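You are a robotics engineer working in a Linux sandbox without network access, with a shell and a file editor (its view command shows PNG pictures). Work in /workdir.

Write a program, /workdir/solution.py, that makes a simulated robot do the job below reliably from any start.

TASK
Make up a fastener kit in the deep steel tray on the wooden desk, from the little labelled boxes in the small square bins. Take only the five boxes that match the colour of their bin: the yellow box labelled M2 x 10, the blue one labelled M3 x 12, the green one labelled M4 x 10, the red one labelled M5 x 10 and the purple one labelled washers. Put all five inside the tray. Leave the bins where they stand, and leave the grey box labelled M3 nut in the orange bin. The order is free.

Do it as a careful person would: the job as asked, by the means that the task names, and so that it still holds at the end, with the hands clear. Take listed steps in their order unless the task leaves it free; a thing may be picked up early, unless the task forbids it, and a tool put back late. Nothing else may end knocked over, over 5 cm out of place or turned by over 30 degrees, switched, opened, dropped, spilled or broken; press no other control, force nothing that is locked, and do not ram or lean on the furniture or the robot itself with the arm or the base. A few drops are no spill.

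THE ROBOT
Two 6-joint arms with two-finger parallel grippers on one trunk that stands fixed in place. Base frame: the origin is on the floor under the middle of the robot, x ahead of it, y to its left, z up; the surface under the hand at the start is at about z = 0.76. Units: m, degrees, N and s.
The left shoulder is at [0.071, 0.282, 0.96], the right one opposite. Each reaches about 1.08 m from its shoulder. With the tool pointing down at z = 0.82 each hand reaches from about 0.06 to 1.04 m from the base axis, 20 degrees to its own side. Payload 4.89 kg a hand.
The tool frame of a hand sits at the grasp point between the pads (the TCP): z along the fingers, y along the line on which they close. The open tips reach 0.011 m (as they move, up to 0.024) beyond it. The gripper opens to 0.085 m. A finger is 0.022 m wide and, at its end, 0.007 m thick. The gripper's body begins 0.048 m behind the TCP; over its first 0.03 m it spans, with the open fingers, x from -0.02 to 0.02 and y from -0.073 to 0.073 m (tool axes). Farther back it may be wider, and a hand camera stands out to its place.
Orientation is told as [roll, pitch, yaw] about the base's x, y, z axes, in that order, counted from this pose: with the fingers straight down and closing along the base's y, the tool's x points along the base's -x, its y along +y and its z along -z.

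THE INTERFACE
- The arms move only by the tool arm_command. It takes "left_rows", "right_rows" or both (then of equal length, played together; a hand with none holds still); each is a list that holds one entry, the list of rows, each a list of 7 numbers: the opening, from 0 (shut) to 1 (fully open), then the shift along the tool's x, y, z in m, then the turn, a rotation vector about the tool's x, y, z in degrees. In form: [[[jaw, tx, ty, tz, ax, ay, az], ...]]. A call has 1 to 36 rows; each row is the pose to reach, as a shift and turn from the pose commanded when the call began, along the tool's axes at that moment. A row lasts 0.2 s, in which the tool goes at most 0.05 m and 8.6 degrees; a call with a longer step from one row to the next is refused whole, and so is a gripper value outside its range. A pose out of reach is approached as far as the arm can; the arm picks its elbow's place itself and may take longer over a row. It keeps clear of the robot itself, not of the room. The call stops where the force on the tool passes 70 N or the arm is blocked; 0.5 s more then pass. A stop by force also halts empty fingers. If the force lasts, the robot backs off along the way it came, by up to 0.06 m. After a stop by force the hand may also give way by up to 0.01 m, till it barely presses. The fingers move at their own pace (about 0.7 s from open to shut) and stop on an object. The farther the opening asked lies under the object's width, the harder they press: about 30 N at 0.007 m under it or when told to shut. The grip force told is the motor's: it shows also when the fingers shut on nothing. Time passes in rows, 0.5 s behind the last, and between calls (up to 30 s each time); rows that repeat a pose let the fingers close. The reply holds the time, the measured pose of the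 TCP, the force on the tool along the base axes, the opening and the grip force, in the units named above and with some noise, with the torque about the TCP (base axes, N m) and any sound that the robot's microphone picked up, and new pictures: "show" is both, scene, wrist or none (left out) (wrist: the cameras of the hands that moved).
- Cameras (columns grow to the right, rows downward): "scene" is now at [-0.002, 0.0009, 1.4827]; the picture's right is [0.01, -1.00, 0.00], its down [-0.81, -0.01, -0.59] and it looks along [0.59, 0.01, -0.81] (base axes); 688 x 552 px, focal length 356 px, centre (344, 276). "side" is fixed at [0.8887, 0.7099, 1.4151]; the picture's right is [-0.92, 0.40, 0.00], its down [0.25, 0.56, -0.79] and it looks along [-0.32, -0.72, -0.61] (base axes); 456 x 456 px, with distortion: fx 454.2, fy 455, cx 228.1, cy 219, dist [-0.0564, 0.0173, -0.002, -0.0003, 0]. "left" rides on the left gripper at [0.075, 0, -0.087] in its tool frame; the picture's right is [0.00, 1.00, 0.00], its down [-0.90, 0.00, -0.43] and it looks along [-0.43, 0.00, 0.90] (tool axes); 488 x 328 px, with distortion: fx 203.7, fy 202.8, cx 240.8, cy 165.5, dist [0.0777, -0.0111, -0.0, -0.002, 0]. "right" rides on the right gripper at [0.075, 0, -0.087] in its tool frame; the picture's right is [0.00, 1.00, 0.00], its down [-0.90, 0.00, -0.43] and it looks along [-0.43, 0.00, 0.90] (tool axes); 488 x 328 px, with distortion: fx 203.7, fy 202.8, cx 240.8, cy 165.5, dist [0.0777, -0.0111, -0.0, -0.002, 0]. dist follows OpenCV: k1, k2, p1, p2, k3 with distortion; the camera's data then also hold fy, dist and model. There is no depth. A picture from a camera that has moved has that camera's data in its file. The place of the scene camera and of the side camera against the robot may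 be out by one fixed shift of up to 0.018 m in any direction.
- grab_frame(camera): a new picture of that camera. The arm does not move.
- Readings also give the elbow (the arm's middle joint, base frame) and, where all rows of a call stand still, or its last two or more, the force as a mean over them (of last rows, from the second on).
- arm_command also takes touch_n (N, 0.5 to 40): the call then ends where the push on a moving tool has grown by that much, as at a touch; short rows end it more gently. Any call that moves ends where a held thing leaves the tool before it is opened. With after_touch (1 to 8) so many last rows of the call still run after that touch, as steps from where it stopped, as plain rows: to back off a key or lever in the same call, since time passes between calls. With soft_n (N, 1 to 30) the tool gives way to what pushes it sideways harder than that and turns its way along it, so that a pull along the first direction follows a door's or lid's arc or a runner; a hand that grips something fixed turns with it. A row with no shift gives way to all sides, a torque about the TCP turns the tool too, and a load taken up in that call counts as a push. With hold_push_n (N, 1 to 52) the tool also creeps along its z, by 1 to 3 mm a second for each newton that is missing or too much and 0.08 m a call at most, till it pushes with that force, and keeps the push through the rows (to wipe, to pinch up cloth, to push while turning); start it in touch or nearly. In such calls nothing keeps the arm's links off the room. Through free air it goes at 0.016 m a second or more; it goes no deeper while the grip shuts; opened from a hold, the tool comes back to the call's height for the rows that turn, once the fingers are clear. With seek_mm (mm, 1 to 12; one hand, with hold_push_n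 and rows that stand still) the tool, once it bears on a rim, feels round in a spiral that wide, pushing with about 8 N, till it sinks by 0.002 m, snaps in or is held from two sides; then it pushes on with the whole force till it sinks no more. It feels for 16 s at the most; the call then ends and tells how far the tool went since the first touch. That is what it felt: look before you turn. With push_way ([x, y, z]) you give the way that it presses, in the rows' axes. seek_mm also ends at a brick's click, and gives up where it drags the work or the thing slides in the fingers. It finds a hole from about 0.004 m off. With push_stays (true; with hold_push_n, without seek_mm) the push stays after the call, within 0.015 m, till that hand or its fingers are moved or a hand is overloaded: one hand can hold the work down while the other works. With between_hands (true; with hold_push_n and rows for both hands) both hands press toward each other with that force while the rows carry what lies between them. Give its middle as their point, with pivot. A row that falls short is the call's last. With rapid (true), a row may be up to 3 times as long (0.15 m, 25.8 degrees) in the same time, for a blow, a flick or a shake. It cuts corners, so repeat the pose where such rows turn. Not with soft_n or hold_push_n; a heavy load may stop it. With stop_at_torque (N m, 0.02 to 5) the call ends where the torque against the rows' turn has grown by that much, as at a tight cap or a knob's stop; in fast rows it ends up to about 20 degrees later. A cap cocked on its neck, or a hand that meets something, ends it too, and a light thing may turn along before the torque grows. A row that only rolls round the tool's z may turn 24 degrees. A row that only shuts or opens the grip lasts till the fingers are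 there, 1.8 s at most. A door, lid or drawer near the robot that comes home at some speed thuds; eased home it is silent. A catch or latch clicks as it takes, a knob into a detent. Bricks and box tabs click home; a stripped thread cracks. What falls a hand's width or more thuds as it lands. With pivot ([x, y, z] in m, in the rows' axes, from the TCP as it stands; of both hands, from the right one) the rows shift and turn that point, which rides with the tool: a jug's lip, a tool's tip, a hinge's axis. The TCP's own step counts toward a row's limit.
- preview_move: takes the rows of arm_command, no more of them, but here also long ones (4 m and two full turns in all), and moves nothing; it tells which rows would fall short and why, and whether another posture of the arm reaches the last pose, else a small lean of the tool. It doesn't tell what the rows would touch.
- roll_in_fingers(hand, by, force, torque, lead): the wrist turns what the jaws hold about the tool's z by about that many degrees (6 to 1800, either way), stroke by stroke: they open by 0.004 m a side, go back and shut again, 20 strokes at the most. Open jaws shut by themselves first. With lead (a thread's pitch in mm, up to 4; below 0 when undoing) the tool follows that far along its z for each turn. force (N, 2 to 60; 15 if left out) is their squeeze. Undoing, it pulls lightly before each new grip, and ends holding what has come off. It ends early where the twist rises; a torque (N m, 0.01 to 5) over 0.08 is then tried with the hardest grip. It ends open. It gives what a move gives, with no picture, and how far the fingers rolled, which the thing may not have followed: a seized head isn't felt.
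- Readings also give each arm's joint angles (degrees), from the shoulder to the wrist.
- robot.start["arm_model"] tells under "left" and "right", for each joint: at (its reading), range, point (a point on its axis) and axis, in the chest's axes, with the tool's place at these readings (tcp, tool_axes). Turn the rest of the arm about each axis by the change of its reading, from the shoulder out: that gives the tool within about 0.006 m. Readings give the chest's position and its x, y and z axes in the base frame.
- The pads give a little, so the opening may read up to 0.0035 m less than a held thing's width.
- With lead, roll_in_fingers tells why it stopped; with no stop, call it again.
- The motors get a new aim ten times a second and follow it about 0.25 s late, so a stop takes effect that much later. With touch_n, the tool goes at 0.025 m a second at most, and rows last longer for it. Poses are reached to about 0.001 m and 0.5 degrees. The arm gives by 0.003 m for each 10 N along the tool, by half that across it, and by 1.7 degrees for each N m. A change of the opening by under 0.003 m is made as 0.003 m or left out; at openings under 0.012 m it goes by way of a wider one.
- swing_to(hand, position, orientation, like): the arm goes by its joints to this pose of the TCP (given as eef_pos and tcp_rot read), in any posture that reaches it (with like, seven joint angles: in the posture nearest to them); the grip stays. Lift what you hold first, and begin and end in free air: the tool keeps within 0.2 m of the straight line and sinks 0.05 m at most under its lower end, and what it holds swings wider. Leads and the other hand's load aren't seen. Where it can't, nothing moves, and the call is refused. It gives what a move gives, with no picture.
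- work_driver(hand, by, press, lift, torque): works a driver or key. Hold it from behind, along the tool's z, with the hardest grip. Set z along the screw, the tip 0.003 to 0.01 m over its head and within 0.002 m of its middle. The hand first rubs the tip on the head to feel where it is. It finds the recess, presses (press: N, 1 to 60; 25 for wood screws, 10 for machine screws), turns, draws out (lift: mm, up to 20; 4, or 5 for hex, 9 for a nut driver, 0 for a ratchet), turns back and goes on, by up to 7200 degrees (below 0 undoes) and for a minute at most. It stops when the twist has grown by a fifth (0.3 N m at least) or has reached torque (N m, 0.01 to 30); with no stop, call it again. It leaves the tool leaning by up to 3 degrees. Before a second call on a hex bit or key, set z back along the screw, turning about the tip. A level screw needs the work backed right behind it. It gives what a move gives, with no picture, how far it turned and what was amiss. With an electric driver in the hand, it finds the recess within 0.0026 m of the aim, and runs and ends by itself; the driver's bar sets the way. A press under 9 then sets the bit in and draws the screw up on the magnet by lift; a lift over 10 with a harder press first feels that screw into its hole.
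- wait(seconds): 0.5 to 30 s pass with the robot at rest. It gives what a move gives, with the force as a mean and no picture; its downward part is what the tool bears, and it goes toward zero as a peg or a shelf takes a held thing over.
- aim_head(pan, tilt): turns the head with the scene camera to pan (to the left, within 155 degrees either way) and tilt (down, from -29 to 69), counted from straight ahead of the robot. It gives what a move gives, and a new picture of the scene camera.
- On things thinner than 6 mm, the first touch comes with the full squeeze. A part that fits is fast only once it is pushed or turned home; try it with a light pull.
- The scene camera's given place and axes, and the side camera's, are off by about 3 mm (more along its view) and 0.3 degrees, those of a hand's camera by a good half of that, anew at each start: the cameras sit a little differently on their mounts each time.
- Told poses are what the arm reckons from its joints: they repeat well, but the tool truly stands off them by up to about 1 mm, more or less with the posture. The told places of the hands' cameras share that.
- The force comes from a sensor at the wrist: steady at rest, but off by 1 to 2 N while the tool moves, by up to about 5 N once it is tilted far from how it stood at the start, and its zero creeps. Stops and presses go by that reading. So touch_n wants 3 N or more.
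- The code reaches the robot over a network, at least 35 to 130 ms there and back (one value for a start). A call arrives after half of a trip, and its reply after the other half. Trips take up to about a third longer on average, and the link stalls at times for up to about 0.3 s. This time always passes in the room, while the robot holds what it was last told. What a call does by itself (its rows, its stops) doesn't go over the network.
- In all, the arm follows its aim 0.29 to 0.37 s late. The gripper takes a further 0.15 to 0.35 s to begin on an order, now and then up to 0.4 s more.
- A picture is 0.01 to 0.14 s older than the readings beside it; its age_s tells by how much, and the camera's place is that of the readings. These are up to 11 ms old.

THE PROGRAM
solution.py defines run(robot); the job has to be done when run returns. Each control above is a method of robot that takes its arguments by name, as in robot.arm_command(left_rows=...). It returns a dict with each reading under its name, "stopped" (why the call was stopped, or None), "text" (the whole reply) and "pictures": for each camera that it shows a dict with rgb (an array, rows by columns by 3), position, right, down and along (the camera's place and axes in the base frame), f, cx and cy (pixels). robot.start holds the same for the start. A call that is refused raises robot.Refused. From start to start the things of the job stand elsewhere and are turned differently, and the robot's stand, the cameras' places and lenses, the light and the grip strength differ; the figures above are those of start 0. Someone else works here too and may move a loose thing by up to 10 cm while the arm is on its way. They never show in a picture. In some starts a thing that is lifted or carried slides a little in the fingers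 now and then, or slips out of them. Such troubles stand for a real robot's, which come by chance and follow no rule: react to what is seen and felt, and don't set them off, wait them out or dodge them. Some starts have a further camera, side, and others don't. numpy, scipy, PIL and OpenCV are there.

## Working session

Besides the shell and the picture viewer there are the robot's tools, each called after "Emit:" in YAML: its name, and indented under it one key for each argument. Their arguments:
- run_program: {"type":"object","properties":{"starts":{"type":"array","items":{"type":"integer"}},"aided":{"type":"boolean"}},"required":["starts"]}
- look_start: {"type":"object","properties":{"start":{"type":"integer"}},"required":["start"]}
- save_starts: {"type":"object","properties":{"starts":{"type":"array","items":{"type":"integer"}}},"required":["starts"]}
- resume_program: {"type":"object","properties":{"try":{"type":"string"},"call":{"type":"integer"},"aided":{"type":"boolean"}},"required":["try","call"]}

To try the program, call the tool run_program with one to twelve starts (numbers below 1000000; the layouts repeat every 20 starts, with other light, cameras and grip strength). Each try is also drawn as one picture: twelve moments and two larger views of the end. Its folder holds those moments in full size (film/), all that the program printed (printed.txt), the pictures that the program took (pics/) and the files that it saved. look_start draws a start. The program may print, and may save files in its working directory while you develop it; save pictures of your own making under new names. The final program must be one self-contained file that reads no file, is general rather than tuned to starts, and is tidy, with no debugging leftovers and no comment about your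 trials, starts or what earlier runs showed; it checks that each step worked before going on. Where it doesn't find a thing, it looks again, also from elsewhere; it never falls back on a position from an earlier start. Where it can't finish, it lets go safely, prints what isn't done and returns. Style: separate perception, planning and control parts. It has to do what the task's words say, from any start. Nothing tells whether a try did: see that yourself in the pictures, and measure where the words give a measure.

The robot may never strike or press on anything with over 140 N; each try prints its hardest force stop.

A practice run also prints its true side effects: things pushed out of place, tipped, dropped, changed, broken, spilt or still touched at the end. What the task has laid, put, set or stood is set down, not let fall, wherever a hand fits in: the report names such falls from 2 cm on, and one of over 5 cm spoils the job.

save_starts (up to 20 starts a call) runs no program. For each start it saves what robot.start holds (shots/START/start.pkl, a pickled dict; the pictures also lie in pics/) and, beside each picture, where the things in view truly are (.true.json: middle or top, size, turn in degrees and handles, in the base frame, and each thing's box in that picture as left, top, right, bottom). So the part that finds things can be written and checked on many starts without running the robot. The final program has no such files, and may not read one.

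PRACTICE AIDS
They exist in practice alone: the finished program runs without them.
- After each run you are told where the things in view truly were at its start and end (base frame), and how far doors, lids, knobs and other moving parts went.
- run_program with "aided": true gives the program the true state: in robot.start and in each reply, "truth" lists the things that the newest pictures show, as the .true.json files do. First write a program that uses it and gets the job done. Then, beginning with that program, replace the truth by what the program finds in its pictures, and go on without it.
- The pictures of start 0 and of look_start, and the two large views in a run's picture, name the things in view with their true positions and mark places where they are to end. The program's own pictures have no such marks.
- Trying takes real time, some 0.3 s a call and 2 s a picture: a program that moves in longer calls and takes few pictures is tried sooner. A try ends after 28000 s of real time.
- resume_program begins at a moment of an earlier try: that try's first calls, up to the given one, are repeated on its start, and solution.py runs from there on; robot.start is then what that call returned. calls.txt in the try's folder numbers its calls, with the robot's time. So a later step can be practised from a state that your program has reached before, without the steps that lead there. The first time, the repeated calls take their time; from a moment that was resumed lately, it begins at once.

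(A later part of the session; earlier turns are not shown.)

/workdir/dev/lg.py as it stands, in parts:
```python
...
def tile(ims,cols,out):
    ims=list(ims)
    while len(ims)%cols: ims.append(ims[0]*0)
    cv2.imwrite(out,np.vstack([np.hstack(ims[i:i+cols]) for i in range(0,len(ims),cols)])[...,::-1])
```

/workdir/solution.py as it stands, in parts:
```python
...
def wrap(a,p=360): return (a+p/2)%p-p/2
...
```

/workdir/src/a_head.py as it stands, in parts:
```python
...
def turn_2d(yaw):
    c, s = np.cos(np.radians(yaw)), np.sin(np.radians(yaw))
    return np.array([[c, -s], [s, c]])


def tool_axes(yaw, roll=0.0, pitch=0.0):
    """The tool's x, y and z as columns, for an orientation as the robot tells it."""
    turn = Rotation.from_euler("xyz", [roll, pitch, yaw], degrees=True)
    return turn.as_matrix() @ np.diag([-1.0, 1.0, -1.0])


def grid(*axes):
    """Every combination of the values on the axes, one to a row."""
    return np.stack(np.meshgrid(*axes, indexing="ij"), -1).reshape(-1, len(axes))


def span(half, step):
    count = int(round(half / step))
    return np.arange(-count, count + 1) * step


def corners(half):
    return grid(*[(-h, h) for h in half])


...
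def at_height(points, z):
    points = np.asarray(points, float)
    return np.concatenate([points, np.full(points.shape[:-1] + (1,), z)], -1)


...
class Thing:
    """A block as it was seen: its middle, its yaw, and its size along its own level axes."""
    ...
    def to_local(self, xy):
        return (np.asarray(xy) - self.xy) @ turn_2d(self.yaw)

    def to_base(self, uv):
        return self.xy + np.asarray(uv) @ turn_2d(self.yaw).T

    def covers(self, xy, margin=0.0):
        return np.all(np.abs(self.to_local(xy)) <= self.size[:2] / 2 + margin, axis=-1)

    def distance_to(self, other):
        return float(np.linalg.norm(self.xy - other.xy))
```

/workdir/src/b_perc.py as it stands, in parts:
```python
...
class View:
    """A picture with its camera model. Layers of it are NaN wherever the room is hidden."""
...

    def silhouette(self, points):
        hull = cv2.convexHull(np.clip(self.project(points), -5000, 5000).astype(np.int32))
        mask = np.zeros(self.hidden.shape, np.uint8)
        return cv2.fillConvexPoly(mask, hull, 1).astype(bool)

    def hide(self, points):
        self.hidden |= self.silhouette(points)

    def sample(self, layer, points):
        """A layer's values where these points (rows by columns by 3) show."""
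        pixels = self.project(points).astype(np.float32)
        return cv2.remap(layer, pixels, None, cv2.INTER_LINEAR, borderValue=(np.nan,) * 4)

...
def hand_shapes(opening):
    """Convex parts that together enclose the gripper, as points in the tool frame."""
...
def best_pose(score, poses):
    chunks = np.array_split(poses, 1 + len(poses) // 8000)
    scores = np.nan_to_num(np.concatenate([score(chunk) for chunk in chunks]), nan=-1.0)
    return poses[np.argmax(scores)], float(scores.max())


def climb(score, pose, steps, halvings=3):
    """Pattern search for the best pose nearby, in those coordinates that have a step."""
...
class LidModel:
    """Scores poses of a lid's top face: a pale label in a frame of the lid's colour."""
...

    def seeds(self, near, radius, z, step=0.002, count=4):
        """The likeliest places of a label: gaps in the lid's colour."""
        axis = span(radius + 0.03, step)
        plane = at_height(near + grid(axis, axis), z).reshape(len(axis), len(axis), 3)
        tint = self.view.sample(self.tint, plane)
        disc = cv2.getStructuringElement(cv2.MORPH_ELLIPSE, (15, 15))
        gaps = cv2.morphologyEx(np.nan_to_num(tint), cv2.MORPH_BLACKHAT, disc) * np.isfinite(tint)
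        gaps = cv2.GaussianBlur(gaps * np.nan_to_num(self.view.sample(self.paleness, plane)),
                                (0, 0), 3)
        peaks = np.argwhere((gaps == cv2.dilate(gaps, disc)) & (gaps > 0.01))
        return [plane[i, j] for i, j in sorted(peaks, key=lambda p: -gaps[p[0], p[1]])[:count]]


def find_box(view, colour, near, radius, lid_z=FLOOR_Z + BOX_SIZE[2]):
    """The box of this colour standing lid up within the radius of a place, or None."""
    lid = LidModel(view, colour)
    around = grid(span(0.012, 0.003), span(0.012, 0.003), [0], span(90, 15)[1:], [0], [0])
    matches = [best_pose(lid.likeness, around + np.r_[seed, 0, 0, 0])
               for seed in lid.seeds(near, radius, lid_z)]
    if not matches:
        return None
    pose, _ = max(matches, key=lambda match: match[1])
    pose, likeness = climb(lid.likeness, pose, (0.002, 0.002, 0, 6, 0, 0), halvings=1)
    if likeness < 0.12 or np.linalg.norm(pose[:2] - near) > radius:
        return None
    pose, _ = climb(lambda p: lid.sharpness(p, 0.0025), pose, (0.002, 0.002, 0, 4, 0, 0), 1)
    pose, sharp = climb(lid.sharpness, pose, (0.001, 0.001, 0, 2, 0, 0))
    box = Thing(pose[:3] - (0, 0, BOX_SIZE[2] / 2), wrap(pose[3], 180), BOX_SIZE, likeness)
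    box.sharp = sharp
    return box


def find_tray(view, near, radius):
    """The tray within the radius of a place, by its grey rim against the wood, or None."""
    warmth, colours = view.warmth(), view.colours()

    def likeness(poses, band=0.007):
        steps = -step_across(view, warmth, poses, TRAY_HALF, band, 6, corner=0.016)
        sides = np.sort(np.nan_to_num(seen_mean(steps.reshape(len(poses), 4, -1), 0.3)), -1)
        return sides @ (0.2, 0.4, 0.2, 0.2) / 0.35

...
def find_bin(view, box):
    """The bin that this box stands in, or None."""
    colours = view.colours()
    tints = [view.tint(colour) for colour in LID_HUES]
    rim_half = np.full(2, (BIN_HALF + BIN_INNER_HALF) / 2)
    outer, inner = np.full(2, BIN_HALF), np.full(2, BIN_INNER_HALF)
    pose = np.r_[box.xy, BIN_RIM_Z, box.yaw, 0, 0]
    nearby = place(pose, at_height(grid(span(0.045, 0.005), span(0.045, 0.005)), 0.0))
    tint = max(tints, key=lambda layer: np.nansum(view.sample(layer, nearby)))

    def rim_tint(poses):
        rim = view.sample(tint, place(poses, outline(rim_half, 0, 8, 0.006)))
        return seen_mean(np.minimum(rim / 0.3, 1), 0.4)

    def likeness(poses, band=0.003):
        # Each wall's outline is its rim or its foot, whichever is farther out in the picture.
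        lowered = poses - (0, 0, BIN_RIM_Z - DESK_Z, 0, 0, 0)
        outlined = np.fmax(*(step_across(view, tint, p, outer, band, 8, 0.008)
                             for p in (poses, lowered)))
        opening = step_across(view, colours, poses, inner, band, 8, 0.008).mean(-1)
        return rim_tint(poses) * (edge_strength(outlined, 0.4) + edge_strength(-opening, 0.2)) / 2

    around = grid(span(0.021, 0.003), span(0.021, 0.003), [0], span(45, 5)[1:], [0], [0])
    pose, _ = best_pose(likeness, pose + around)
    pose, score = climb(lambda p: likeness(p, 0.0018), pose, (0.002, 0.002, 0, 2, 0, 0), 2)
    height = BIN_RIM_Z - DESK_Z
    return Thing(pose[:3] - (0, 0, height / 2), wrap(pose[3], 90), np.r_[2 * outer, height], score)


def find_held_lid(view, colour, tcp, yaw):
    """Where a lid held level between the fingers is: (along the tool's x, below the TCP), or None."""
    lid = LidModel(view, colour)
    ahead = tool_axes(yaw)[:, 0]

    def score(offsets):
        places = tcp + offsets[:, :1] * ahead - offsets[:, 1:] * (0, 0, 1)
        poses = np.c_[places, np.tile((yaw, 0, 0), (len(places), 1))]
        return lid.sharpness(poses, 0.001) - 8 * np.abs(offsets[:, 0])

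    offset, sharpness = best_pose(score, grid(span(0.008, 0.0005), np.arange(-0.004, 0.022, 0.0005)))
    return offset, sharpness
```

```bash
cd /workdir && python - <<'E'
s=open('src/b_perc.py').read()
a=s.index("def find_box(view"); b=s.index("def find_tray(view")
s=s[:a]+'''def find_box(view, colour, near, radius, floor_z=FLOOR_Z):
    """The box of this colour standing lid up within the radius of a place, or None."""
    lid = LidModel(view, colour)
    around = grid(span(0.012, 0.003), span(0.012, 0.003), [0], span(90, 15)[1:], [0], [0])
    matches = [best_pose(lid.likeness, around + np.r_[seed, 0, 0, 0])
               for seed in lid.seeds(near, radius, floor_z + BOX_SIZE[2])]
    if not matches:
        return None
    pose, _ = max(matches, key=lambda match: match[1])
    pose, likeness = climb(lid.likeness, pose, (0.002, 0.002, 0, 6, 0, 0), halvings=1)
    if likeness < 0.12 or np.linalg.norm(pose[:2] - near) > radius:
        return None
    pose, sharpness = max((lid.fit(view.raised(pose, rise)) for rise in (0.0, BOX_SIZE[2])),
                          key=lambda fit: fit[1])
    box = Thing(pose[:3] - (0, 0, BOX_SIZE[2] / 2), wrap(pose[3], 180), BOX_SIZE, likeness)
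    box.sharp = sharpness
    return box


'''+s[b:]
s=s.replace('''    def seeds(self,''','''    def fit(self, pose):
        """The level pose nearby whose outlines lie best on the picture's edges."""
        pose, _ = climb(lambda p: self.sharpness(p, 0.0025), pose, (0.002, 0.002, 0, 4, 0, 0), 1)
        return climb(self.sharpness, pose, (0.001, 0.001, 0, 2, 0, 0))

    def seeds(self,''')
s=s.replace('''    def silhouette(self''','''    def raised(self, pose, rise):
        """The pose that shows at the same place in the picture, but is so much higher."""
        ray = self.origin - pose[:3]
        return np.r_[pose[:3] + ray * rise / ray[2], pose[3:]]

    def silhouette(self''')
s=s.replace('''    def sample(self''','''    def hide_all_but(self, points):
        self.hidden |= ~self.silhouette(points)

    def sample(self''')
s=s.replace('''    height = BIN_RIM_Z - DESK_Z
    return Thing(''','''    if score < 0.35:
        return None
    height = BIN_RIM_Z - DESK_Z
    return Thing(''')
a=s.index("def find_held_lid")
s=s[:a]+'''def find_lid_among(view, colour, places, yaw):
    """Which of these places the middle of a level lid's top is at, or None if it isn't clear."""
    poses = np.c_[places, np.tile((yaw, 0, 0), (len(places), 1))]
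    lid = LidModel(view, colour)
    pose, sharpness = best_pose(lid.sharpness, poses)
    DEBUG.append(sharpness)
    return pose[:3] if sharpness > 0.12 else None


DEBUG = []


def camera_shift(sightings):
    """How far a hand's camera sits off its told place, in the tool frame.

    Each sighting is (tool axes, told camera place, lid as found) of one and the same lid. The
    shift is the one that makes them agree best.
    """
    rows, found = [], []
    for axes, origin, lid in sightings:
        slope = (lid - origin)[:2] / (lid - origin)[2]
        rows.append(np.c_[np.eye(2), -np.c_[np.eye(2), -slope] @ axes])
        found.append(lid[:2])
    small = np.c_[np.zeros((3, 2)), 0.1 * np.eye(3)]
    rows, found = np.vstack(rows + [small]), np.concatenate(found + [np.zeros(3)])
    solution = np.linalg.lstsq(rows, found, rcond=None)[0]
    return solution[2:], float(np.abs(rows @ solution - found).max())

'''
open('src/b_perc.py','w').write(s)
E
cat > src/c_plan.py <<'E'

# ---------------------------------------------------------------------------------------------
# Planning
# ---------------------------------------------------------------------------------------------

GRIP_PLAY = 0.006  # how much wider than a box the fingers stand around it
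GRIP_HEIGHT = 0.026  # of the TCP over a held box's foot; the tips then stay just above that foot
WALL_PLAY = 0.0035  # left between a stowed box and the tray's walls
FINGERTIP_RANGE = np.array([0.054, 0.030])  # in the tray, with the fingers shut on a lid


@dataclass
class Arm:
    """What an arm can reach with the tool pointing down."""
    side: str
    sign: int

    @property
    def pivot(self):
        return np.array([0.06, 0.42 * self.sign])

    def reach(self, z):
        return 0.101 + np.sqrt(0.817 ** 2 - (z - 0.72) ** 2)

    def reaches(self, xy, z):
        return np.linalg.norm(np.asarray(xy) - self.pivot, axis=-1) <= self.reach(z)

    def nearest_reached(self, xy, z):
        out = np.asarray(xy) - self.pivot
        return self.pivot + out * min(1.0, self.reach(z) / np.linalg.norm(out))

    def yaws(self, yaw, period):
        """The wrist's yaws that equal this one but for the period, the handiest first."""
        options = wrap(yaw, period) + period * np.arange(-2, 3)
        return sorted(options[np.abs(options) <= 135], key=lambda y: abs(y - 60 * self.sign))


ARMS = (Arm("left", 1), Arm("right", -1))


def gap(places, yaw, half, other):
    """The gap between a rectangle at each place and another thing; below 0 where they overlap."""
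    axes = np.hstack([turn_2d(yaw), turn_2d(other.yaw)])
    extent = (np.asarray(half) @ np.abs(turn_2d(yaw).T @ axes)
              + other.size[:2] / 2 @ np.abs(turn_2d(other.yaw).T @ axes))
    return (np.abs((places - other.xy) @ axes) - extent).max(-1)


def least_gap(places, yaw, half, others):
    return np.min([np.ones(len(places))] + [gap(places, yaw, half, o) for o in others], axis=0)


def room_inside(places, yaw, half, container, inner_half):
    """The gap between a rectangle at each place and the walls around it."""
    extent = np.abs(turn_2d(yaw - container.yaw)) @ half
    return (inner_half - extent - np.abs(container.to_local(places))).min(-1)


def finger_half(size):
    return np.array([FINGER_HALF_WIDTH, (size[1] + GRIP_PLAY) / 2 + FINGER_THICKNESS])


def knuckle_half(size):
    return np.array([KNUCKLE_HALF_WIDTH, (size[1] + GRIP_PLAY) / 2 + KNUCKLE_THICKNESS])


def on_floor(box):
    return box.tilt == 0 and box.foot < FLOOR_Z + 0.008


def plan_set_down(tray, packed, size, arm, stacked=False):
    """The roomiest place for a box of this size: on the tray's floor, or else on another box."""
    places = tray.to_base(grid(span(0.06, 0.002), span(0.036, 0.002)))
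    bases = [box for box in packed if on_floor(box) and box.lid_up]
    foot = FLOOR_Z + stacked * BOX_SIZE[2]
    in_the_way = [box for box in packed if box.top > foot + 0.004]
    usable = arm.reaches(places, CARRY_Z)
    if stacked:
        # A box stands firm where each quarter of its foot rests on a lid.
        quarters = places[:, None] + corners((0.009, 0.009)) @ turn_2d(tray.yaw).T
        usable &= np.any([np.zeros(quarters.shape[:2], bool)]
                         + [box.covers(quarters, -0.002) for box in bases], axis=0).all(-1)
    best, best_merit = None, -np.inf
    for rank, yaw in enumerate(arm.yaws(tray.yaw, 90)):
        room = np.min([
            room_inside(places, yaw, size[:2] / 2, tray, TRAY_INNER_HALF),
            room_inside(places, yaw, knuckle_half(size) - (0, 0.01 * stacked), tray,
                        TRAY_INNER_HALF),
            least_gap(places, yaw, size[:2] / 2, in_the_way),
            least_gap(places, yaw, finger_half(size), in_the_way)], axis=0)
        merit = (np.minimum(room, 0.012) - 0.02 * np.linalg.norm(places - tray.xy, axis=1)
                 - 0.0003 * rank)
        merit[~usable | (room < 0.0015)] = -np.inf
        if merit.max() > best_merit:
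            best_merit = merit.max()
            best = Thing(np.r_[places[np.argmax(merit)], foot + size[2] / 2], yaw, size)
    return best


@dataclass
class Slide:
    """How to slide a box by its top: the fingertips' way over the desk, and the tool's yaw."""
    arm: Arm
    colour: str
    box: Thing
    way: np.ndarray
    yaw: float


def along_route(route):
    return np.vstack([np.linspace(a, b, 25) for a, b in zip(route, route[1:])])


def corner_routes(tray, box, others):
    """The clear routes of a box into a free corner, each with its least gap, in tray axes."""
    half = box.size[:2] / 2
    start = tray.to_local(box.xy)
    corner = TRAY_INNER_HALF - np.abs(turn_2d(box.yaw - tray.yaw)) @ half - WALL_PLAY
    if np.all(np.abs(start) > corner - 0.003):
        return
    gaps_now = [min(0.002, float(gap(box.xy, box.yaw, half, other))) for other in others]
    for u, v in corners(corner):
        for vias in ([], [(start[0], v)], [(u, start[1])], [(0, start[1]), (0, v)]):
            route = np.array([start, *vias, (u, v)])
            places = tray.to_base(along_route(route))
            gaps = [gap(places, box.yaw, half, other) for other in others]
            if all(g.min() > min(now, 0) - 0.0015 and g[-1] > -0.0015
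                   for g, now in zip(gaps, gaps_now)):
                yield route, min([0.002] + [g.min() for g in gaps])


def plan_slide(tray, packed, movable, arm):
    """The next slide that clears the middle of the tray, by this arm if it can; else None."""
    best, best_merit = None, -np.inf
    for colour in movable:
        box = packed[colour]
        others = [other for other in packed.values() if other is not box]
        burdened = any(not on_floor(o) and gap(box.xy, box.yaw, box.size[:2] / 2, o) < -0.004
                       for o in others)
        if burdened or not on_floor(box):
            continue
        for (route, room), (worker, idle) in itertools.product(corner_routes(tray, box, others),
                                                               (ARMS, ARMS[::-1])):
            # Near a wall the fingertips press beside the middle of the lid.
            beyond = route - np.clip(route, -FINGERTIP_RANGE, FINGERTIP_RANGE)
            offset = -beyond[0] - np.where(beyond[0] == 0, beyond[-1], 0)
            way = tray.to_base(np.clip(route + offset, -FINGERTIP_RANGE, FINGERTIP_RANGE))
            if not (worker.reaches(way[0], HOVER_Z) and worker.reaches(way, TRAY_RIM_Z).all()):
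                continue
            # Corners that the other arm reaches badly are taken first.
            merit = (100 * room + (worker is arm) + np.linalg.norm(way[-1] - idle.pivot)
                     - 0.5 * np.linalg.norm(np.diff(route, axis=0), axis=1).sum())
            if merit > best_merit:
                yaw = max(worker.yaws(tray.yaw, 90), key=lambda y: sight_line(tray, box, y))
                best, best_merit = Slide(worker, colour, box, way, yaw), merit
    return best


def sight_line(tray, box, yaw):
    """How well the hand's camera sees past the tray's wall to the lid under its fingertips."""
    to_camera = tool_axes(yaw)[:2, 0]
    room = room_inside(box.xy + 0.05 * to_camera, 0, np.zeros(2), tray, TRAY_INNER_HALF)
    lengthwise = abs(wrap(yaw - box.yaw, 180)) < 45
    return min(float(room), 0.0) + 0.001 * lengthwise


HOVER_Z = TRAY_RIM_Z + 0.05
CARRY_Z = TRAY_RIM_Z + 0.06

E
cat > src/d_ctl.py <<'E'

# ---------------------------------------------------------------------------------------------
# Control
# ---------------------------------------------------------------------------------------------

PARK_Z = DESK_Z + 0.30
PRESS_N = 4


class Setback(Exception):
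    """A step didn't work; the job goes on from a new look."""


class Slipped(Setback):
    """The box has left the fingers."""


class Hand:
    """One arm with its gripper and camera. The tool always points straight down."""

    def __init__(self, robot, arm):
        self.robot = robot
        self.arm = arm
        self.reply = robot.start
        self.opening = FULL_OPENING
        self.held_size = None
        self.camera_shift = np.zeros(3)
        self.calibrated = False

    def _reading(self, name):
        return self.reply[f"{self.arm.side}_{name}"]

    @property
    def position(self):
        return np.array(self._reading("eef_pos"))

    @property
    def yaw(self):
        return self._reading("tcp_rot")[2]

    @property
    def axes(self):
        roll, pitch, yaw = self._reading("tcp_rot")
        return tool_axes(yaw, roll, pitch)

    @property
    def width(self):
        return self._reading("width")

    def _command(self, position, yaw, step=0.045, dwell=0, **options):
        """One call along a straight line. Tells whether it was stopped on the way."""
        axes, start_yaw = self.axes, self.yaw
        shift = axes.T @ (position - self.position)
        count = int(np.ceil(max(np.linalg.norm(shift) / step, abs(yaw - start_yaw) / 8, 1)))
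        rows = []
        for part in np.arange(1, count + 1) / count:
            turn = axes.T @ tool_axes(start_yaw + (yaw - start_yaw) * part)
            rows.append([self.opening / FULL_OPENING, *(shift * part).tolist(),
                         *Rotation.from_matrix(turn).as_rotvec(degrees=True).tolist()])
        rows = (rows + [rows[-1]] * dwell)[:36]
        self.reply = self.robot.arm_command(**{f"{self.arm.side}_rows": [rows]}, **options)
        stopped = self.reply["stopped"] is not None
        if self.held_size is not None:
            if stopped and "touch_n" not in options:
                self.reply = self.robot.wait(seconds=0.5)
            if self.width < self.held_size[1] - 0.008:
                self.held_size = None
                raise Slipped("the box slipped out of the fingers")
        return stopped

    def move(self, position, yaw=None, **options):
        """Goes through free air to a pose, and checks that it got there."""
        position = np.asarray(position, float)
        yaw = self.yaw if yaw is None else yaw
        for _ in range(3):
            if self._command(position, yaw, **options):
                raise Setback(f"the {self.arm.side} arm was stopped: {self.reply['stopped']}")
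            if np.linalg.norm(self.position - position) < 0.002 and abs(self.yaw - yaw) < 1.5:
                return
        raise Setback(f"the {self.arm.side} arm did not reach its aim")

    def rise(self, z=None):
        """Straight up, till the fingers and what they hold are clear of the things below."""
        z = z or (HOVER_Z if self.held_size is None else CARRY_Z)
        for level in (TRAY_RIM_Z + 0.01, z):
            if self.position[2] < level - 0.002 and (level == z or not self._reaches_up(z)):
                self.move(np.r_[self.arm.nearest_reached(self.position[:2], level), level])

    def _reaches_up(self, z):
        return np.linalg.norm(self.arm.nearest_reached(self.position[:2], z)
                              - self.position[:2]) < 0.002

    def travel(self, xy, z, yaw, opening=None):
        """Over the things to a place, or as near to it as the arm reaches."""
        self.rise()
        if opening is not None:
            self.opening = opening
        self.move(np.r_[self.arm.nearest_reached(xy, z), z], yaw, dwell=1)

    def park(self):
        place = np.array([0.58, 0.40 * self.arm.sign])
        if np.linalg.norm(self.position - np.r_[place, PARK_Z]) > 0.01:
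            self.travel(place, PARK_Z, 0.0)

    def set_opening(self, opening):
        self.opening = opening
        self._command(self.position, self.yaw, dwell=2)

    def feel_down(self, xy, z, force):
        """Slowly down to a height. Tells whether it touched something on the way."""
        return self._command(np.r_[xy, z], self.yaw, step=0.02, touch_n=force)

    def press_along(self, way):
        """Keeps a light press on what the fingertips touch and draws it along a way."""
        for xy in way:
            if self._command(np.r_[xy, self.position[2]], self.yaw, step=0.008, dwell=1,
                             hold_push_n=PRESS_N):
                raise Setback(f"a slide was stopped: {self.reply['stopped']}")

    def look(self, past_load=True):
        """A new picture. The gripper is masked in it, and with past_load also the held box."""
        self.reply = self.robot.grab_frame(camera=self.arm.side)
        view = View(self.reply["pictures"][self.arm.side], self.axes @ self.camera_shift)
        shapes = hand_shapes(self.width)
        if past_load and self.held_size is not None:
            x, y, _ = self.held_size / 2 + 0.002
            shapes.append(grid((-x, x), (-y, y),
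                               (GRIP_HEIGHT - self.held_size[2], GRIP_HEIGHT + 0.012)))
        for shape in shapes:
            view.hide(self.position + shape @ self.axes.T)
        return view

E
cat > src/e_job.py <<'E'

# ---------------------------------------------------------------------------------------------
# The job
# ---------------------------------------------------------------------------------------------

WORK_AREA = (np.array([0.70, 0.0]), 0.55)  # middle and radius of what the arms reach on the desk
MOVED_RADIUS = 0.12  # how far a thing may be from where it was last seen


class Kit:
    def __init__(self, robot):
        self.robot = robot
        self.hands = {arm.side: Hand(robot, arm) for arm in ARMS}
        self.hand = None  # the one that is out over the desk
        self.tray = None
        self.last_seen = {}  # colour: box, wherever it is
        self.packed = {}  # colour: box, as of the last look into the tray
        self.slides = dict.fromkeys(LID_HUES, 0)
        self.taken_from = None

    def missing(self):
        return [colour for colour in LID_HUES if colour not in self.packed]

    def make(self):
        self.survey()
        for _ in range(30):
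            try:
                if self.hand is not None:
                    self.inspect_tray()
                if not self.missing():
                    return
                slide = self.next_slide()
                if slide is not None:
                    self.slides[slide.colour] += 1
                    self.slide(slide)
                else:
                    self.fetch(self.next_colour())
            except Setback as setback:
                print(f"Trying again: {setback}.")
                self.let_go()

    def next_slide(self):
        if not self.packed:
            return None
        movable = [colour for colour in self.packed if self.slides[colour] < 5]
        return plan_slide(self.tray, self.packed, movable, self.hand.arm)

    def next_colour(self):
        """From left to right, so that the arms take turns only once."""
        return max(self.missing(), key=lambda colour: (
            self.last_seen[colour].xy @ (-0.7, 1) if colour in self.last_seen else -np.inf))

    def use(self, arm):
        hand = self.hands[arm.side]
        if self.hand not in (None, hand):
            self.hand.park()
        self.hand = hand
        return hand

    def use_for(self, thing):
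        return self.use(min(ARMS, key=lambda arm: np.linalg.norm(thing.xy - arm.pivot)))

    # Looking

    def overviews(self):
        """Pictures of the desk, each from somewhere else."""
        for hand in self.hands.values():
            hand.park()
        yield View(self.robot.grab_frame(camera="scene")["pictures"]["scene"])
        for (y, yaw), arm in itertools.product(((0.22, 0), (0.04, 90), (0.36, -90)), ARMS):
            hand = self.use(arm)
            hand.travel((0.72, y * arm.sign), PARK_Z, yaw * arm.sign)
            yield hand.look()
        self.hand.park()
        for pan in (0, 25, -25):
            yield View(self.robot.aim_head(pan=pan, tilt=42)["pictures"]["scene"])

    def survey(self):
        for view in self.overviews():
            self.tray = self.tray or find_tray(view, *WORK_AREA)
            for colour in LID_HUES:
                box = self.last_seen.get(colour) or find_box(view, colour, *WORK_AREA)
                if box is not None:
                    self.last_seen[colour] = box
            if self.tray is not None and len(self.last_seen) == len(LID_HUES):
                return

    def look_at_tray(self, z, yaw):
        hand = self.hand
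        for _ in range(3):
            hand.travel(self.tray.xy - 0.045 * tool_axes(yaw)[:2, 0], z, yaw)
            view = hand.look()
            tray = find_tray(view, self.tray.xy, MOVED_RADIUS)
            if tray is None:
                return None
            settled = (tray.distance_to(self.tray) < 0.015
                       and abs(wrap(tray.yaw - self.tray.yaw, 180)) < 15)
            self.tray = tray
            if settled:
                return view
            yaw = hand.arm.yaws(tray.yaw + 90, 180)[0]
        return None

    def inspect_tray(self):
        """Finds the tray anew, and the boxes in it."""
        yaw = self.hand.arm.yaws(self.tray.yaw + 90, 180)[0]
        view = self.look_at_tray(TRAY_RIM_Z + 0.115, yaw)
        if view is None:
            raise Setback("the tray is not where it was")
        view.hide_all_but(at_height(self.tray.to_base(corners(TRAY_HALF)), TRAY_RIM_Z))
        self.packed = {}
        for colour in LID_HUES:
            box = find_box(view, colour, self.tray.xy, 0.09)
            if box is not None and self.tray.covers(box.xy):
                self.packed[colour] = self.last_seen[colour] = box

    def calibrate(self, colour, box):
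        """Finds how the hand's camera sits, from views of one box from different sides."""
        hand = self.hand
        yaw = hand.arm.yaws(box.yaw, 180)[0]
        yaw = float(np.clip(yaw, -135, 135)) if abs(yaw) > 45 else 90.0 * hand.arm.sign
        opposite = yaw - np.copysign(180, yaw)
        sightings = []
        for turn, aside in ((opposite, 0.0), (yaw, 0.08), (yaw, -0.08), (yaw, 0.0)):
            hand.travel(box.xy + aside * tool_axes(turn)[:2, 1], HOVER_Z + 0.02, turn)
            view = hand.look()
            seen = find_box(view, colour, box.xy, 0.04)
            if seen is not None:
                sightings.append((hand.axes, view.origin, np.r_[seen.xy, seen.top]))
        if len(sightings) == 4:
            shift, misfit = camera_shift(sightings)
            if misfit < 0.0015 and np.abs(shift).max() < 0.008:
                hand.camera_shift, hand.calibrated = shift, True
            LOG("calib", hand.arm.side, (shift * 1e3).round(1), round(misfit * 1e3, 2))

    def hover_over(self, colour):
        """Brings a hand right over a box. Gives the box and the picture that shows it."""
        box = self.last_seen.get(colour)
        if box is None:
            raise Setback(f"the {colour} box was not found")
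        hand = self.use_for(box)
        z = HOVER_Z + 0.08
        for _ in range(6):
            yaw = hand.arm.yaws(box.yaw, 180)[0]
            hand.travel(box.xy, z, yaw, box.size[1] + GRIP_PLAY)
            view = hand.look()
            seen = find_box(view, colour, box.xy, MOVED_RADIUS)
            if seen is None:
                raise Setback(f"the {colour} box is not where it was")
            aimed = (z == HOVER_Z and np.linalg.norm(seen.xy - hand.position[:2]) < 0.008
                     and abs(wrap(seen.yaw - hand.yaw, 180)) < 8)
            self.last_seen[colour] = box = seen
            if aimed and hand.calibrated:
                return box, view
            if not hand.calibrated:
                self.calibrate(colour, box)
            z = HOVER_Z
        raise Setback(f"the {colour} box could not be measured")

    # Handling

    def fetch(self, colour):
        box, view = self.hover_over(colour)
        bin_ = find_bin(view, box)
        LOG("bin", colour, None if bin_ is None else
            (room_inside(box.xy, box.yaw, finger_half(box.size), bin_, BIN_INNER_HALF) * 1e3).round(1))
        self.pick_up(colour, box)
        self.put_in_tray(colour)

    def pick_up(self, colour, box):
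        hand = self.hand
        yaw = hand.yaw + wrap(box.yaw - hand.yaw, 180)
        hand.move(np.r_[box.xy, max(box.top, BIN_RIM_Z) + TIP_LENGTH + 0.008], yaw, dwell=1)
        seen = find_box(hand.look(), colour, box.xy, MOVED_RADIUS)
        if seen is None or seen.distance_to(box) > 0.002:
            raise Setback(f"the {colour} box has moved")
        grip_z = box.foot + GRIP_HEIGHT
        hand.feel_down(seen.xy, grip_z, 5)
        if hand.position[2] > grip_z + 0.003:
            raise Setback(f"the fingers met something beside the {colour} box")
        hand.set_opening(0.0)
        if not -0.004 < hand.width - box.size[1] < 0.002:
            hand.set_opening(box.size[1] + GRIP_PLAY)
            raise Setback(f"the grip on the {colour} box failed")
        hand.held_size = box.size
        self.taken_from = Thing(np.r_[hand.position[:2], box.centre[2]], hand.yaw, box.size)
        hand.rise()

    def put_in_tray(self, colour):
        hand = self.hand
        for _ in range(3):
            self.inspect_tray()
            place = plan_set_down(self.tray, self.packed.values(), hand.held_size, hand.arm)
            if place is None and self.next_slide() is None:
                place = plan_set_down(self.tray, self.packed.values(), hand.held_size, hand.arm,
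                                      stacked=True)
            if place is None:
                break
            if self.set_down(colour, place):
                return
        raise Setback(f"there was no room for the {colour} box")

    def set_down(self, colour, place):
        """Lowers the held box and lets go, but only if it then stands on what was expected."""
        hand = self.hand
        hand.travel(place.xy, CARRY_Z, place.yaw)
        grip_z = place.foot + GRIP_HEIGHT
        touched = hand.feel_down(place.xy, grip_z - 0.005, 4)
        high = hand.position[2] - grip_z
        heights = place.top + np.arange(-0.006, max(high, 0) + 0.003, 0.0005)
        lid = find_lid_among(hand.look(past_load=False), colour,
                             np.array([(*hand.position[:2], z) for z in heights]), hand.yaw)
        LOG("set", colour, touched, round(high * 1e3, 1), None if lid is None else round((lid[2] - place.top) * 1e3, 1), round(DEBUG[-1], 2))
        if high > 0.006:
            # Either the box has slid down in the fingers, or something is in the way.
            if high > 0.02 or (lid is not None and lid[2] > place.top + 0.006):
                hand.rise()
                return False
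        hand.held_size = None
        hand.set_opening(place.size[1] + GRIP_PLAY)
        self.last_seen[colour] = place
        hand.rise()
        return True

    def slide(self, slide):
        hand, box = self.use(slide.arm), slide.box
        hand.travel(slide.way[0], HOVER_Z, slide.yaw, 0.0)
        touch_z = box.top + TIP_LENGTH
        hand.feel_down(slide.way[0], touch_z - 0.005, 3)
        if abs(hand.position[2] - touch_z) > 0.003:
            raise Setback(f"the fingertips did not meet the {slide.colour} box")
        places = at_height(box.xy + grid(span(0.024, 0.001), span(0.024, 0.001)), box.top)
        lid = find_lid_among(hand.look(), slide.colour, places, box.yaw)
        LOG("slide", slide.colour, round((hand.position[2] - touch_z) * 1e3, 1), None if lid is None else ((lid[:2] - box.xy) * 1e3).round(1), round(DEBUG[-1], 2))
        if lid is None or np.linalg.norm(lid[:2] - box.xy) > 0.004:
            raise Setback(f"the {slide.colour} box has moved")
        hand.press_along(slide.way)
        hand.rise()

    def let_go(self):
        """Leaves the working hand empty and clear; a held box goes back where it came from."""
        hand = self.hand
        if hand is None:
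            return
        if hand.held_size is not None:
            place = self.taken_from
            hand.travel(place.xy, CARRY_Z, place.yaw)
            hand.feel_down(place.xy, place.foot + GRIP_HEIGHT - 0.005, 4)
            hand.held_size = None
            hand.set_opening(place.size[1] + GRIP_PLAY)
        hand.rise()

    def withdraw(self):
        self.let_go()
        for hand in self.hands.values():
            hand.park()


def run(robot):
    kit = Kit(robot)
    kit.make()
    kit.withdraw()
    if kit.missing():
        print("Not done: not in the tray are the boxes in", ", ".join(kit.missing()) + ".")
    else:
        print("All five boxes are in the tray.")
E
cat > dev/wrap.py <<'E'


# ---- development wrapper (not part of the final program) ----
import builtins, pickle, traceback
_F = open('detail.txt', 'w')
_T = [0.0]
def LOG(*a):
    builtins.print(_T[0], *a, file=_F, flush=True)
def print(*a):
    LOG(*a); builtins.print(_T[0], *a)
class _Spy:
    def __init__(s, r):
        s._r = r; s.start = r.start; s.Refused = r.Refused; s.log = []; s.truth = r.start.get('truth'); s.known = {}
    def __getattr__(s, n):
        f = getattr(s._r, n)
        def call(**k):
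            L = f(**k); _T[0] = L.get('time_s', _T[0])
            if L.get('stopped') and 'changed by as much' not in L['stopped']: LOG('STOPPED', L['stopped'])
            if L.get('pictures'):
                st = traceback.extract_stack(limit=6)
                e = {a: b for a, b in L.items() if a != 'text'}
                e['where'] = [x.name for x in st[:-1]]
                K = _K[0]
                if K: e['shift'] = {h: K.hands[h].camera_shift.copy() for h in K.hands}; e['held'] = None if K.hand is None else K.hand.held_size
                s.log.append(e)
            return L
        return call
_K = [None]
_init = Kit.__init__
def _init2(self, robot):
    _init(self, robot); _K[0] = self
Kit.__init__ = _init2
_insp = Kit.inspect_tray
def _insp2(self, *a, **k):
    out = _insp(self, *a, **k)
    T = self.tray; tr = self.hand.reply.get('truth') or []
    def err(x, names):
        c = [t for t in tr if t['name'] in names]
        if not c: return ''
        t = min(c, key=lambda t: np.linalg.norm(x.centre - t['centre']))
        return 'e%s' % (((x.centre - t['centre']) * 1e3).round().astype(int).tolist(),)
    LOG('tray', T.xy.round(4), round(T.yaw, 1), err(T, ['ultrasonic tank']), 's%.2f/%.2f' % (T.score, getattr(T, 'sharp', 0)), '|',
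        *['%s %s %.0f z%.0f%s s%.2f/%.2f %s;' % (c[0], (T.to_local(b.xy) * 1e3).round().astype(int).tolist(), wrap(b.yaw - T.yaw - 90, 180), (b.foot - FLOOR_Z) * 1e3, '' if b.lid_up and not b.tilt else ' ODD%.0f' % b.tilt, b.score, getattr(b, 'sharp', 0), err(b, ['screw box', 'washer box'])) for c, b in self.packed.items()])
    return out
Kit.inspect_tray = _insp2
_run = run
def run(robot):
    spy = _Spy(robot)
    try:
        _run(spy)
    finally:
        pickle.dump(spy.log, open('log.pkl', 'wb'))
E
cat > dev/build.sh <<'E'
#!/bin/bash
# build.sh [final|extra dev files...]
cd /workdir
if [ "$1" = final ]; then cat src/[a-e]_*.py > solution.py; else cat src/[a-e]_*.py dev/wrap.py "$@" > solution.py; fi
python -c "import ast;ast.parse(open('solution.py').read())" && wc -l solution.py
E
chmod +x dev/build.sh; dev/build.sh
```

```text
1027 solution.py
```

Emit:
run_program:
  starts: [0,12]
  aided: true

```text
start 0: the program crashed; ended at 7 s after 5 calls; force stops 0; side effects: none; picture: runs/008_start0/film.png
truly, at the start (base frame, m): screw box middle [0.68, 0.24, 0.776], turned -90.0 degrees; ultrasonic tank middle [0.687, 0.081, 0.795], turned 89.0 degrees; screw box middle [0.82, 0.24, 0.776], turned -90.0 degrees; screw box middle [0.68, -0.14, 0.776], turned -90.0 degrees; screw box middle [0.68, -0.28, 0.776], turned -90.0 degrees; washer box middle [0.8, -0.21, 0.776], turned -90.0 degrees; nut box middle [0.67, 0.38, 0.776], turned -90.0 degrees; printed bin middle [0.67, 0.38, 0.78], turned -90.0 degrees; printed bin middle [0.68, 0.24, 0.78], turned -90.0 degrees; printed bin middle [0.68, -0.28, 0.78], turned -90.0 degrees; printed bin middle [0.68, -0.14, 0.78], turned -90.0 degrees; gooseneck holder middle [0.843,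 0.389, 0.801], turned -90.0 degrees; printed bin middle [0.82, 0.24, 0.78], turned -90.0 degrees; soldering iron middle [0.941, 0.463, 0.869], turned -6.0 degrees; needle-nose pliers middle [0.806, 0.498, 0.765], turned -140.0 degrees; printed bin middle [0.8, -0.21, 0.78], turned -90.0 degrees
truly, at the end (base frame, m): screw box middle [0.68, 0.24, 0.776], turned -90.0 degrees; ultrasonic tank middle [0.687, 0.081, 0.795], turned 89.0 degrees; screw box middle [0.82, 0.24, 0.776], turned -90.0 degrees; screw box middle [0.68, -0.14, 0.776], turned -90.0 degrees; screw box middle [0.68, -0.28, 0.776], turned -90.0 degrees; washer box middle [0.8, -0.21, 0.776], turned -90.0 degrees; nut box middle [0.67, 0.38, 0.776], turned -90.0 degrees; printed bin middle [0.68, 0.24, 0.78], turned -90.0 degrees; printed bin middle [0.67, 0.38, 0.78], turned -90.0 degrees; printed bin middle [0.82, 0.24, 0.78], turned -90.0 degrees; gooseneck holder middle [0.843, 0.389, 0.801], turned -90.0 degrees; printed bin middle [0.68, -0.28, 0.78], turned -90.0 degrees; soldering iron middle [0.941, 0.463, 0.869], turned -6.0 degrees; iron cord middle [0.954, 0.127, 0.795]; usb stick middle [0.884, 0.449, 0.764], turned 110.0 degrees; needle-nose pliers middle [0.806, 0.498, 0.765], turned -140.0 degrees
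Traceback (most recent call last):
  File "solution.py", line 1025, in run
    _run(spy)
    ~~~~^^^^^
  File "solution.py", line 970, in run
    kit.make()
    ~~~~~~~~^^
  File "solution.py", line 746, in make
    self.fetch(self.next_colour())
    ~~~~~~~~~~^^^^^^^^^^^^^^^^^^^^
  File "solution.py", line 872, in fetch
    box, view = self.hover_over(colour)
                ~~~~~~~~~~~~~~~^^^^^^^^
  File "solution.py", line 855, in hover_over
    view = hand.look()
  File "solution.py", line 700, in look
    view = View(self.reply["pictures"][self.arm.side], self.axes @ self.camera_shift)
                                                       ^^^^^^^^^
  File "solution.py", line 620, in axes
    roll, pitch, yaw = self._reading("tcp_rot")
                       ~~~~~~~~~~~~~^^^^^^^^^^^
  File "solution.py", line 608, in _reading
    return self.reply[f"{self.arm.side}_{name}"]
           ~~~~~~~~~~^^^^^^^^^^^^^^^^^^^^^^^^^^^
KeyError: 'left_tcp_rot'

start 12: the program crashed; ended at 8 s after 5 calls; force stops 0; side effects: none; picture: runs/008_start12/film.png
truly, at the start (base frame, m): screw box middle [0.68, 0.19, 0.776], turned -90.0 degrees; ultrasonic tank middle [0.741, 0.024, 0.795], turned 132.0 degrees; screw box middle [0.82, 0.19, 0.776], turned -90.0 degrees; screw box middle [0.68, -0.19, 0.776], turned -90.0 degrees; screw box middle [0.68, -0.33, 0.776], turned -90.0 degrees; washer box middle [0.8, -0.26, 0.776], turned -90.0 degrees; nut box middle [0.67, 0.33, 0.776], turned -90.0 degrees; printed bin middle [0.68, -0.33, 0.78], turned -90.0 degrees; printed bin middle [0.68, -0.19, 0.78], turned -90.0 degrees; printed bin middle [0.68, 0.19, 0.78], turned -90.0 degrees; printed bin middle [0.8, -0.26, 0.78], turned -90.0 degrees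; printed bin middle [0.67, 0.33, 0.78], turned -90.0 degrees; printed bin middle [0.82, 0.19, 0.78], turned -90.0 degrees
truly, at the end (base frame, m): screw box middle [0.68, 0.19, 0.776], turned -90.0 degrees; ultrasonic tank middle [0.741, 0.024, 0.795], turned 132.0 degrees; screw box middle [0.82, 0.19, 0.776], turned -90.0 degrees; screw box middle [0.68, -0.19, 0.776], turned -90.0 degrees; screw box middle [0.68, -0.33, 0.776], turned -90.0 degrees; washer box middle [0.8, -0.26, 0.776], turned -90.0 degrees; nut box middle [0.67, 0.33, 0.776], turned -90.0 degrees; printed bin middle [0.68, 0.19, 0.78], turned -90.0 degrees; printed bin middle [0.67, 0.33, 0.78], turned -90.0 degrees; printed bin middle [0.82, 0.19, 0.78], turned -90.0 degrees; gooseneck holder middle [0.843, 0.339, 0.801], turned -90.0 degrees; soldering iron middle [0.941, 0.413, 0.869], turned -6.0 degrees; printed bin middle [0.68, -0.33, 0.78], turned -90.0 degrees; usb stick middle [0.884, 0.399, 0.764], turned 110.0 degrees; needle-nose pliers middle [0.806, 0.448, 0.765], turned -140.0 degrees; iron cord middle [0.954, 0.078, 0.795]
Traceback (most recent call last):
  File "solution.py", line 1025, in run
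    _run(spy)
    ~~~~^^^^^
  File "solution.py", line 970, in run
    kit.make()
    ~~~~~~~~^^
  File "solution.py", line 746, in make
    self.fetch(self.next_colour())
    ~~~~~~~~~~^^^^^^^^^^^^^^^^^^^^
  File "solution.py", line 872, in fetch
    box, view = self.hover_over(colour)
                ~~~~~~~~~~~~~~~^^^^^^^^
  File "solution.py", line 855, in hover_over
    view = hand.look()
  File "solution.py", line 700, in look
    view = View(self.reply["pictures"][self.arm.side], self.axes @ self.camera_shift)
                                                       ^^^^^^^^^
  File "solution.py", line 620, in axes
    roll, pitch, yaw = self._reading("tcp_rot")
                       ~~~~~~~~~~~~~^^^^^^^^^^^
  File "solution.py", line 608, in _reading
    return self.reply[f"{self.arm.side}_{name}"]
           ~~~~~~~~~~^^^^^^^^^^^^^^^^^^^^^^^^^^^
KeyError: 'left_tcp_rot'
```

```bash
cd /workdir && cut -c1-250 runs/008_start0/detail.txt; echo; cut -c1-250 runs/008_start12/detail.txt
```

```text
(no output)
```

```bash
cd /workdir && python - <<'E'
s=open('src/d_ctl.py').read()
s=s.replace('''        self.reply = self.robot.grab_frame(camera=self.arm.side)
        view = View(self.reply["pictures"][self.arm.side], self.axes @ self.camera_shift)
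''','''        picture = self.robot.grab_frame(camera=self.arm.side)["pictures"][self.arm.side]
        view = View(picture, self.axes @ self.camera_shift)
''')
open('src/d_ctl.py','w').write(s)
s=open('dev/wrap.py').read()
s=s.replace("""            if L.get('pictures'):""","""            if 'truth' in L: _TR[0] = L['truth']
            if 'left_eef_pos' in L: s.last = L
            if L.get('pictures'):""")
s=s.replace("e = {a: b for a, b in L.items() if a != 'text'}","e = {a: b for a, b in {**s.last, **L}.items() if a != 'text'}")
s=s.replace("s.known = {}","s.last = r.start").replace("_T = [0.0]","_T = [0.0]; _TR = [[]]").replace("self.hand.reply.get('truth') or []","_TR[0]")
open('dev/wrap.py','w').write(s)
E
dev/build.sh
```

```text
1029 solution.py
```

Emit:
run_program:
  starts: [0,12]
  aided: true

```text
start 0: the program ran to its end; ended at 382 s after 235 calls; force stops 0; side effects: none; picture: runs/009_start0/film.png
truly, at the start (base frame, m): screw box middle [0.68, 0.24, 0.776], turned -90.0 degrees; ultrasonic tank middle [0.687, 0.081, 0.795], turned 89.0 degrees; screw box middle [0.82, 0.24, 0.776], turned -90.0 degrees; screw box middle [0.68, -0.14, 0.776], turned -90.0 degrees; screw box middle [0.68, -0.28, 0.776], turned -90.0 degrees; washer box middle [0.8, -0.21, 0.776], turned -90.0 degrees; nut box middle [0.67, 0.38, 0.776], turned -90.0 degrees; printed bin middle [0.67, 0.38, 0.78], turned -90.0 degrees; printed bin middle [0.68, 0.24, 0.78], turned -90.0 degrees; printed bin middle [0.68, -0.28, 0.78], turned -90.0 degrees; printed bin middle [0.68, -0.14, 0.78], turned -90.0 degrees; gooseneck holder middle [0.843, 0.389, 0.801], turned -90.0 degrees; printed bin middle [0.82, 0.24, 0.78], turned -90.0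 degrees; soldering iron middle [0.941, 0.463, 0.869], turned -6.0 degrees; needle-nose pliers middle [0.806, 0.498, 0.765], turned -140.0 degrees; printed bin middle [0.8, -0.21, 0.78], turned -90.0 degrees
truly, at the end (base frame, m): screw box middle [0.716, 0.14, 0.776], turned 179.0 degrees; ultrasonic tank middle [0.687, 0.081, 0.795], turned 89.0 degrees; screw box middle [0.713, 0.02, 0.776], turned 179.0 degrees; screw box middle [0.658, 0.022, 0.776], turned -1.0 degrees; screw box middle [0.704, 0.081, 0.776], turned -1.0 degrees; washer box middle [0.66, 0.14, 0.776], turned -1.0 degrees; nut box middle [0.67, 0.38, 0.776], turned -90.0 degrees; printed bin middle [0.67, 0.38, 0.78], turned -90.0 degrees; printed bin middle [0.68, -0.28, 0.78], turned -90.0 degrees; printed bin middle [0.68, 0.24, 0.78], turned -90.0 degrees; gooseneck holder middle [0.843, 0.389, 0.801], turned -90.0 degrees; needle-nose pliers middle [0.806, 0.498, 0.765], turned -140.0 degrees; printed bin middle [0.68, -0.14, 0.78], turned -90.0 degrees; soldering iron middle [0.941, 0.463, 0.869], turned -6.0 degrees; printed bin middle [0.82, 0.24, 0.78], turned -90.0 degrees; printed bin middle [0.8, -0.21, 0.78], turned -90.0 degrees
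truly, parts that move: soldering station heat dial turns from 0 (shut) to 180 (open) degrees: 0 at the start, 0 to 0 on the way, 0 at the end; soldering station power switch turns from -12 (shut) to 12 (open) degrees: -12 at the start, -12 to -12 on the way, -12 at the end
100.6 Trying again: the yellow box could not be measured.
225.5 Trying again: the blue box has moved.
381.8 All five boxes are in the tray.

start 12: the program ran to its end; ended at 293 s after 218 calls; force stops 0; side effects: none; picture: runs/009_start12/film.png
truly, at the start (base frame, m): screw box middle [0.68, 0.19, 0.776], turned -90.0 degrees; ultrasonic tank middle [0.741, 0.024, 0.795], turned 132.0 degrees; screw box middle [0.82, 0.19, 0.776], turned -90.0 degrees; screw box middle [0.68, -0.19, 0.776], turned -90.0 degrees; screw box middle [0.68, -0.33, 0.776], turned -90.0 degrees; washer box middle [0.8, -0.26, 0.776], turned -90.0 degrees; nut box middle [0.67, 0.33, 0.776], turned -90.0 degrees; printed bin middle [0.68, -0.33, 0.78], turned -90.0 degrees; printed bin middle [0.68, -0.19, 0.78], turned -90.0 degrees; printed bin middle [0.68, 0.19, 0.78], turned -90.0 degrees; printed bin middle [0.8, -0.26, 0.78], turned -90.0 degrees; printed bin middle [0.67, 0.33, 0.78], turned -90.0 degrees; printed bin middle [0.82, 0.19, 0.78], turned -90.0 degrees
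truly, at the end (base frame, m): screw box middle [0.758, -0.002, 0.776], turned -139.0 degrees; ultrasonic tank middle [0.739, 0.025, 0.795], turned 132.0 degrees; screw box middle [0.729, 0.087, 0.776], turned -48.0 degrees; screw box middle [0.679, 0.05, 0.776], turned 42.0 degrees; screw box middle [0.757, 0.005, 0.8], turned -48.0 degrees; washer box middle [0.8, -0.26, 0.776], turned -90.0 degrees; nut box middle [0.67, 0.33, 0.776], turned -90.0 degrees; printed bin middle [0.67, 0.33, 0.78], turned -90.0 degrees; printed bin middle [0.68, -0.33, 0.78], turned -90.0 degrees; printed bin middle [0.68, -0.19, 0.78], turned -90.0 degrees; printed bin middle [0.68, 0.19, 0.78], turned -90.0 degrees; needle-nose pliers middle [0.806, 0.448, 0.765], turned -140.0 degrees; gooseneck holder middle [0.843, 0.339, 0.801], turned -90.0 degrees; printed bin middle [0.8, -0.26, 0.78], turned -90.0 degrees; soldering iron middle [0.941, 0.413, 0.869], turned -6.0 degrees; printed bin middle [0.82, 0.19, 0.78], turned -90.0 degrees
truly, parts that move: soldering station heat dial turns from 0 (shut) to 180 (open) degrees: 0 at the start, 0 to 0 on the way, 0 at the end; soldering station power switch turns from -12 (shut) to 12 (open) degrees: -12 at the start, -12 to -12 on the way, -12 at the end
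51.0 Trying again: the fingertips did not meet the yellow box.
59.2 Trying again: the yellow box has moved.
67.5 Trying again: the yellow box has moved.
75.7 Trying again: the yellow box has moved.
84.1 Trying again: the yellow box has moved.
228.7 Trying again: the yellow box is not where it was.
232.1 Trying again: the yellow box is not where it was.
235.6 Trying again: the yellow box is not where it was.
239.2 Trying again: the yellow box is not where it was.
242.5 Trying again: the yellow box is not where it was.
246.0 Trying again: the yellow box is not where it was.
249.3 Trying again: the yellow box is not where it was.
252.6 Trying again: the yellow box is not where it was.
256.1 Trying again: the yellow box is not where it was.
259.4 Trying again: the yellow box is not where it was.
262.9 Trying again: the yellow box is not where it was.
266.4 Trying again: the yellow box is not where it was.
269.9 Trying again: the yellow box is not where it was.
273.2 Trying again: the yellow box is not where it was.
276.5 Trying again: the yellow box is not where it was.
280.2 Trying again: the yellow box is not where it was.
283.5 Trying again: the yellow box is not where it was.
286.9 Trying again: the yellow box is not where it was.
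290.3 Trying again: the yellow box is not where it was.
293.3 Not done: not in the tray are the boxes in yellow, purple.
```

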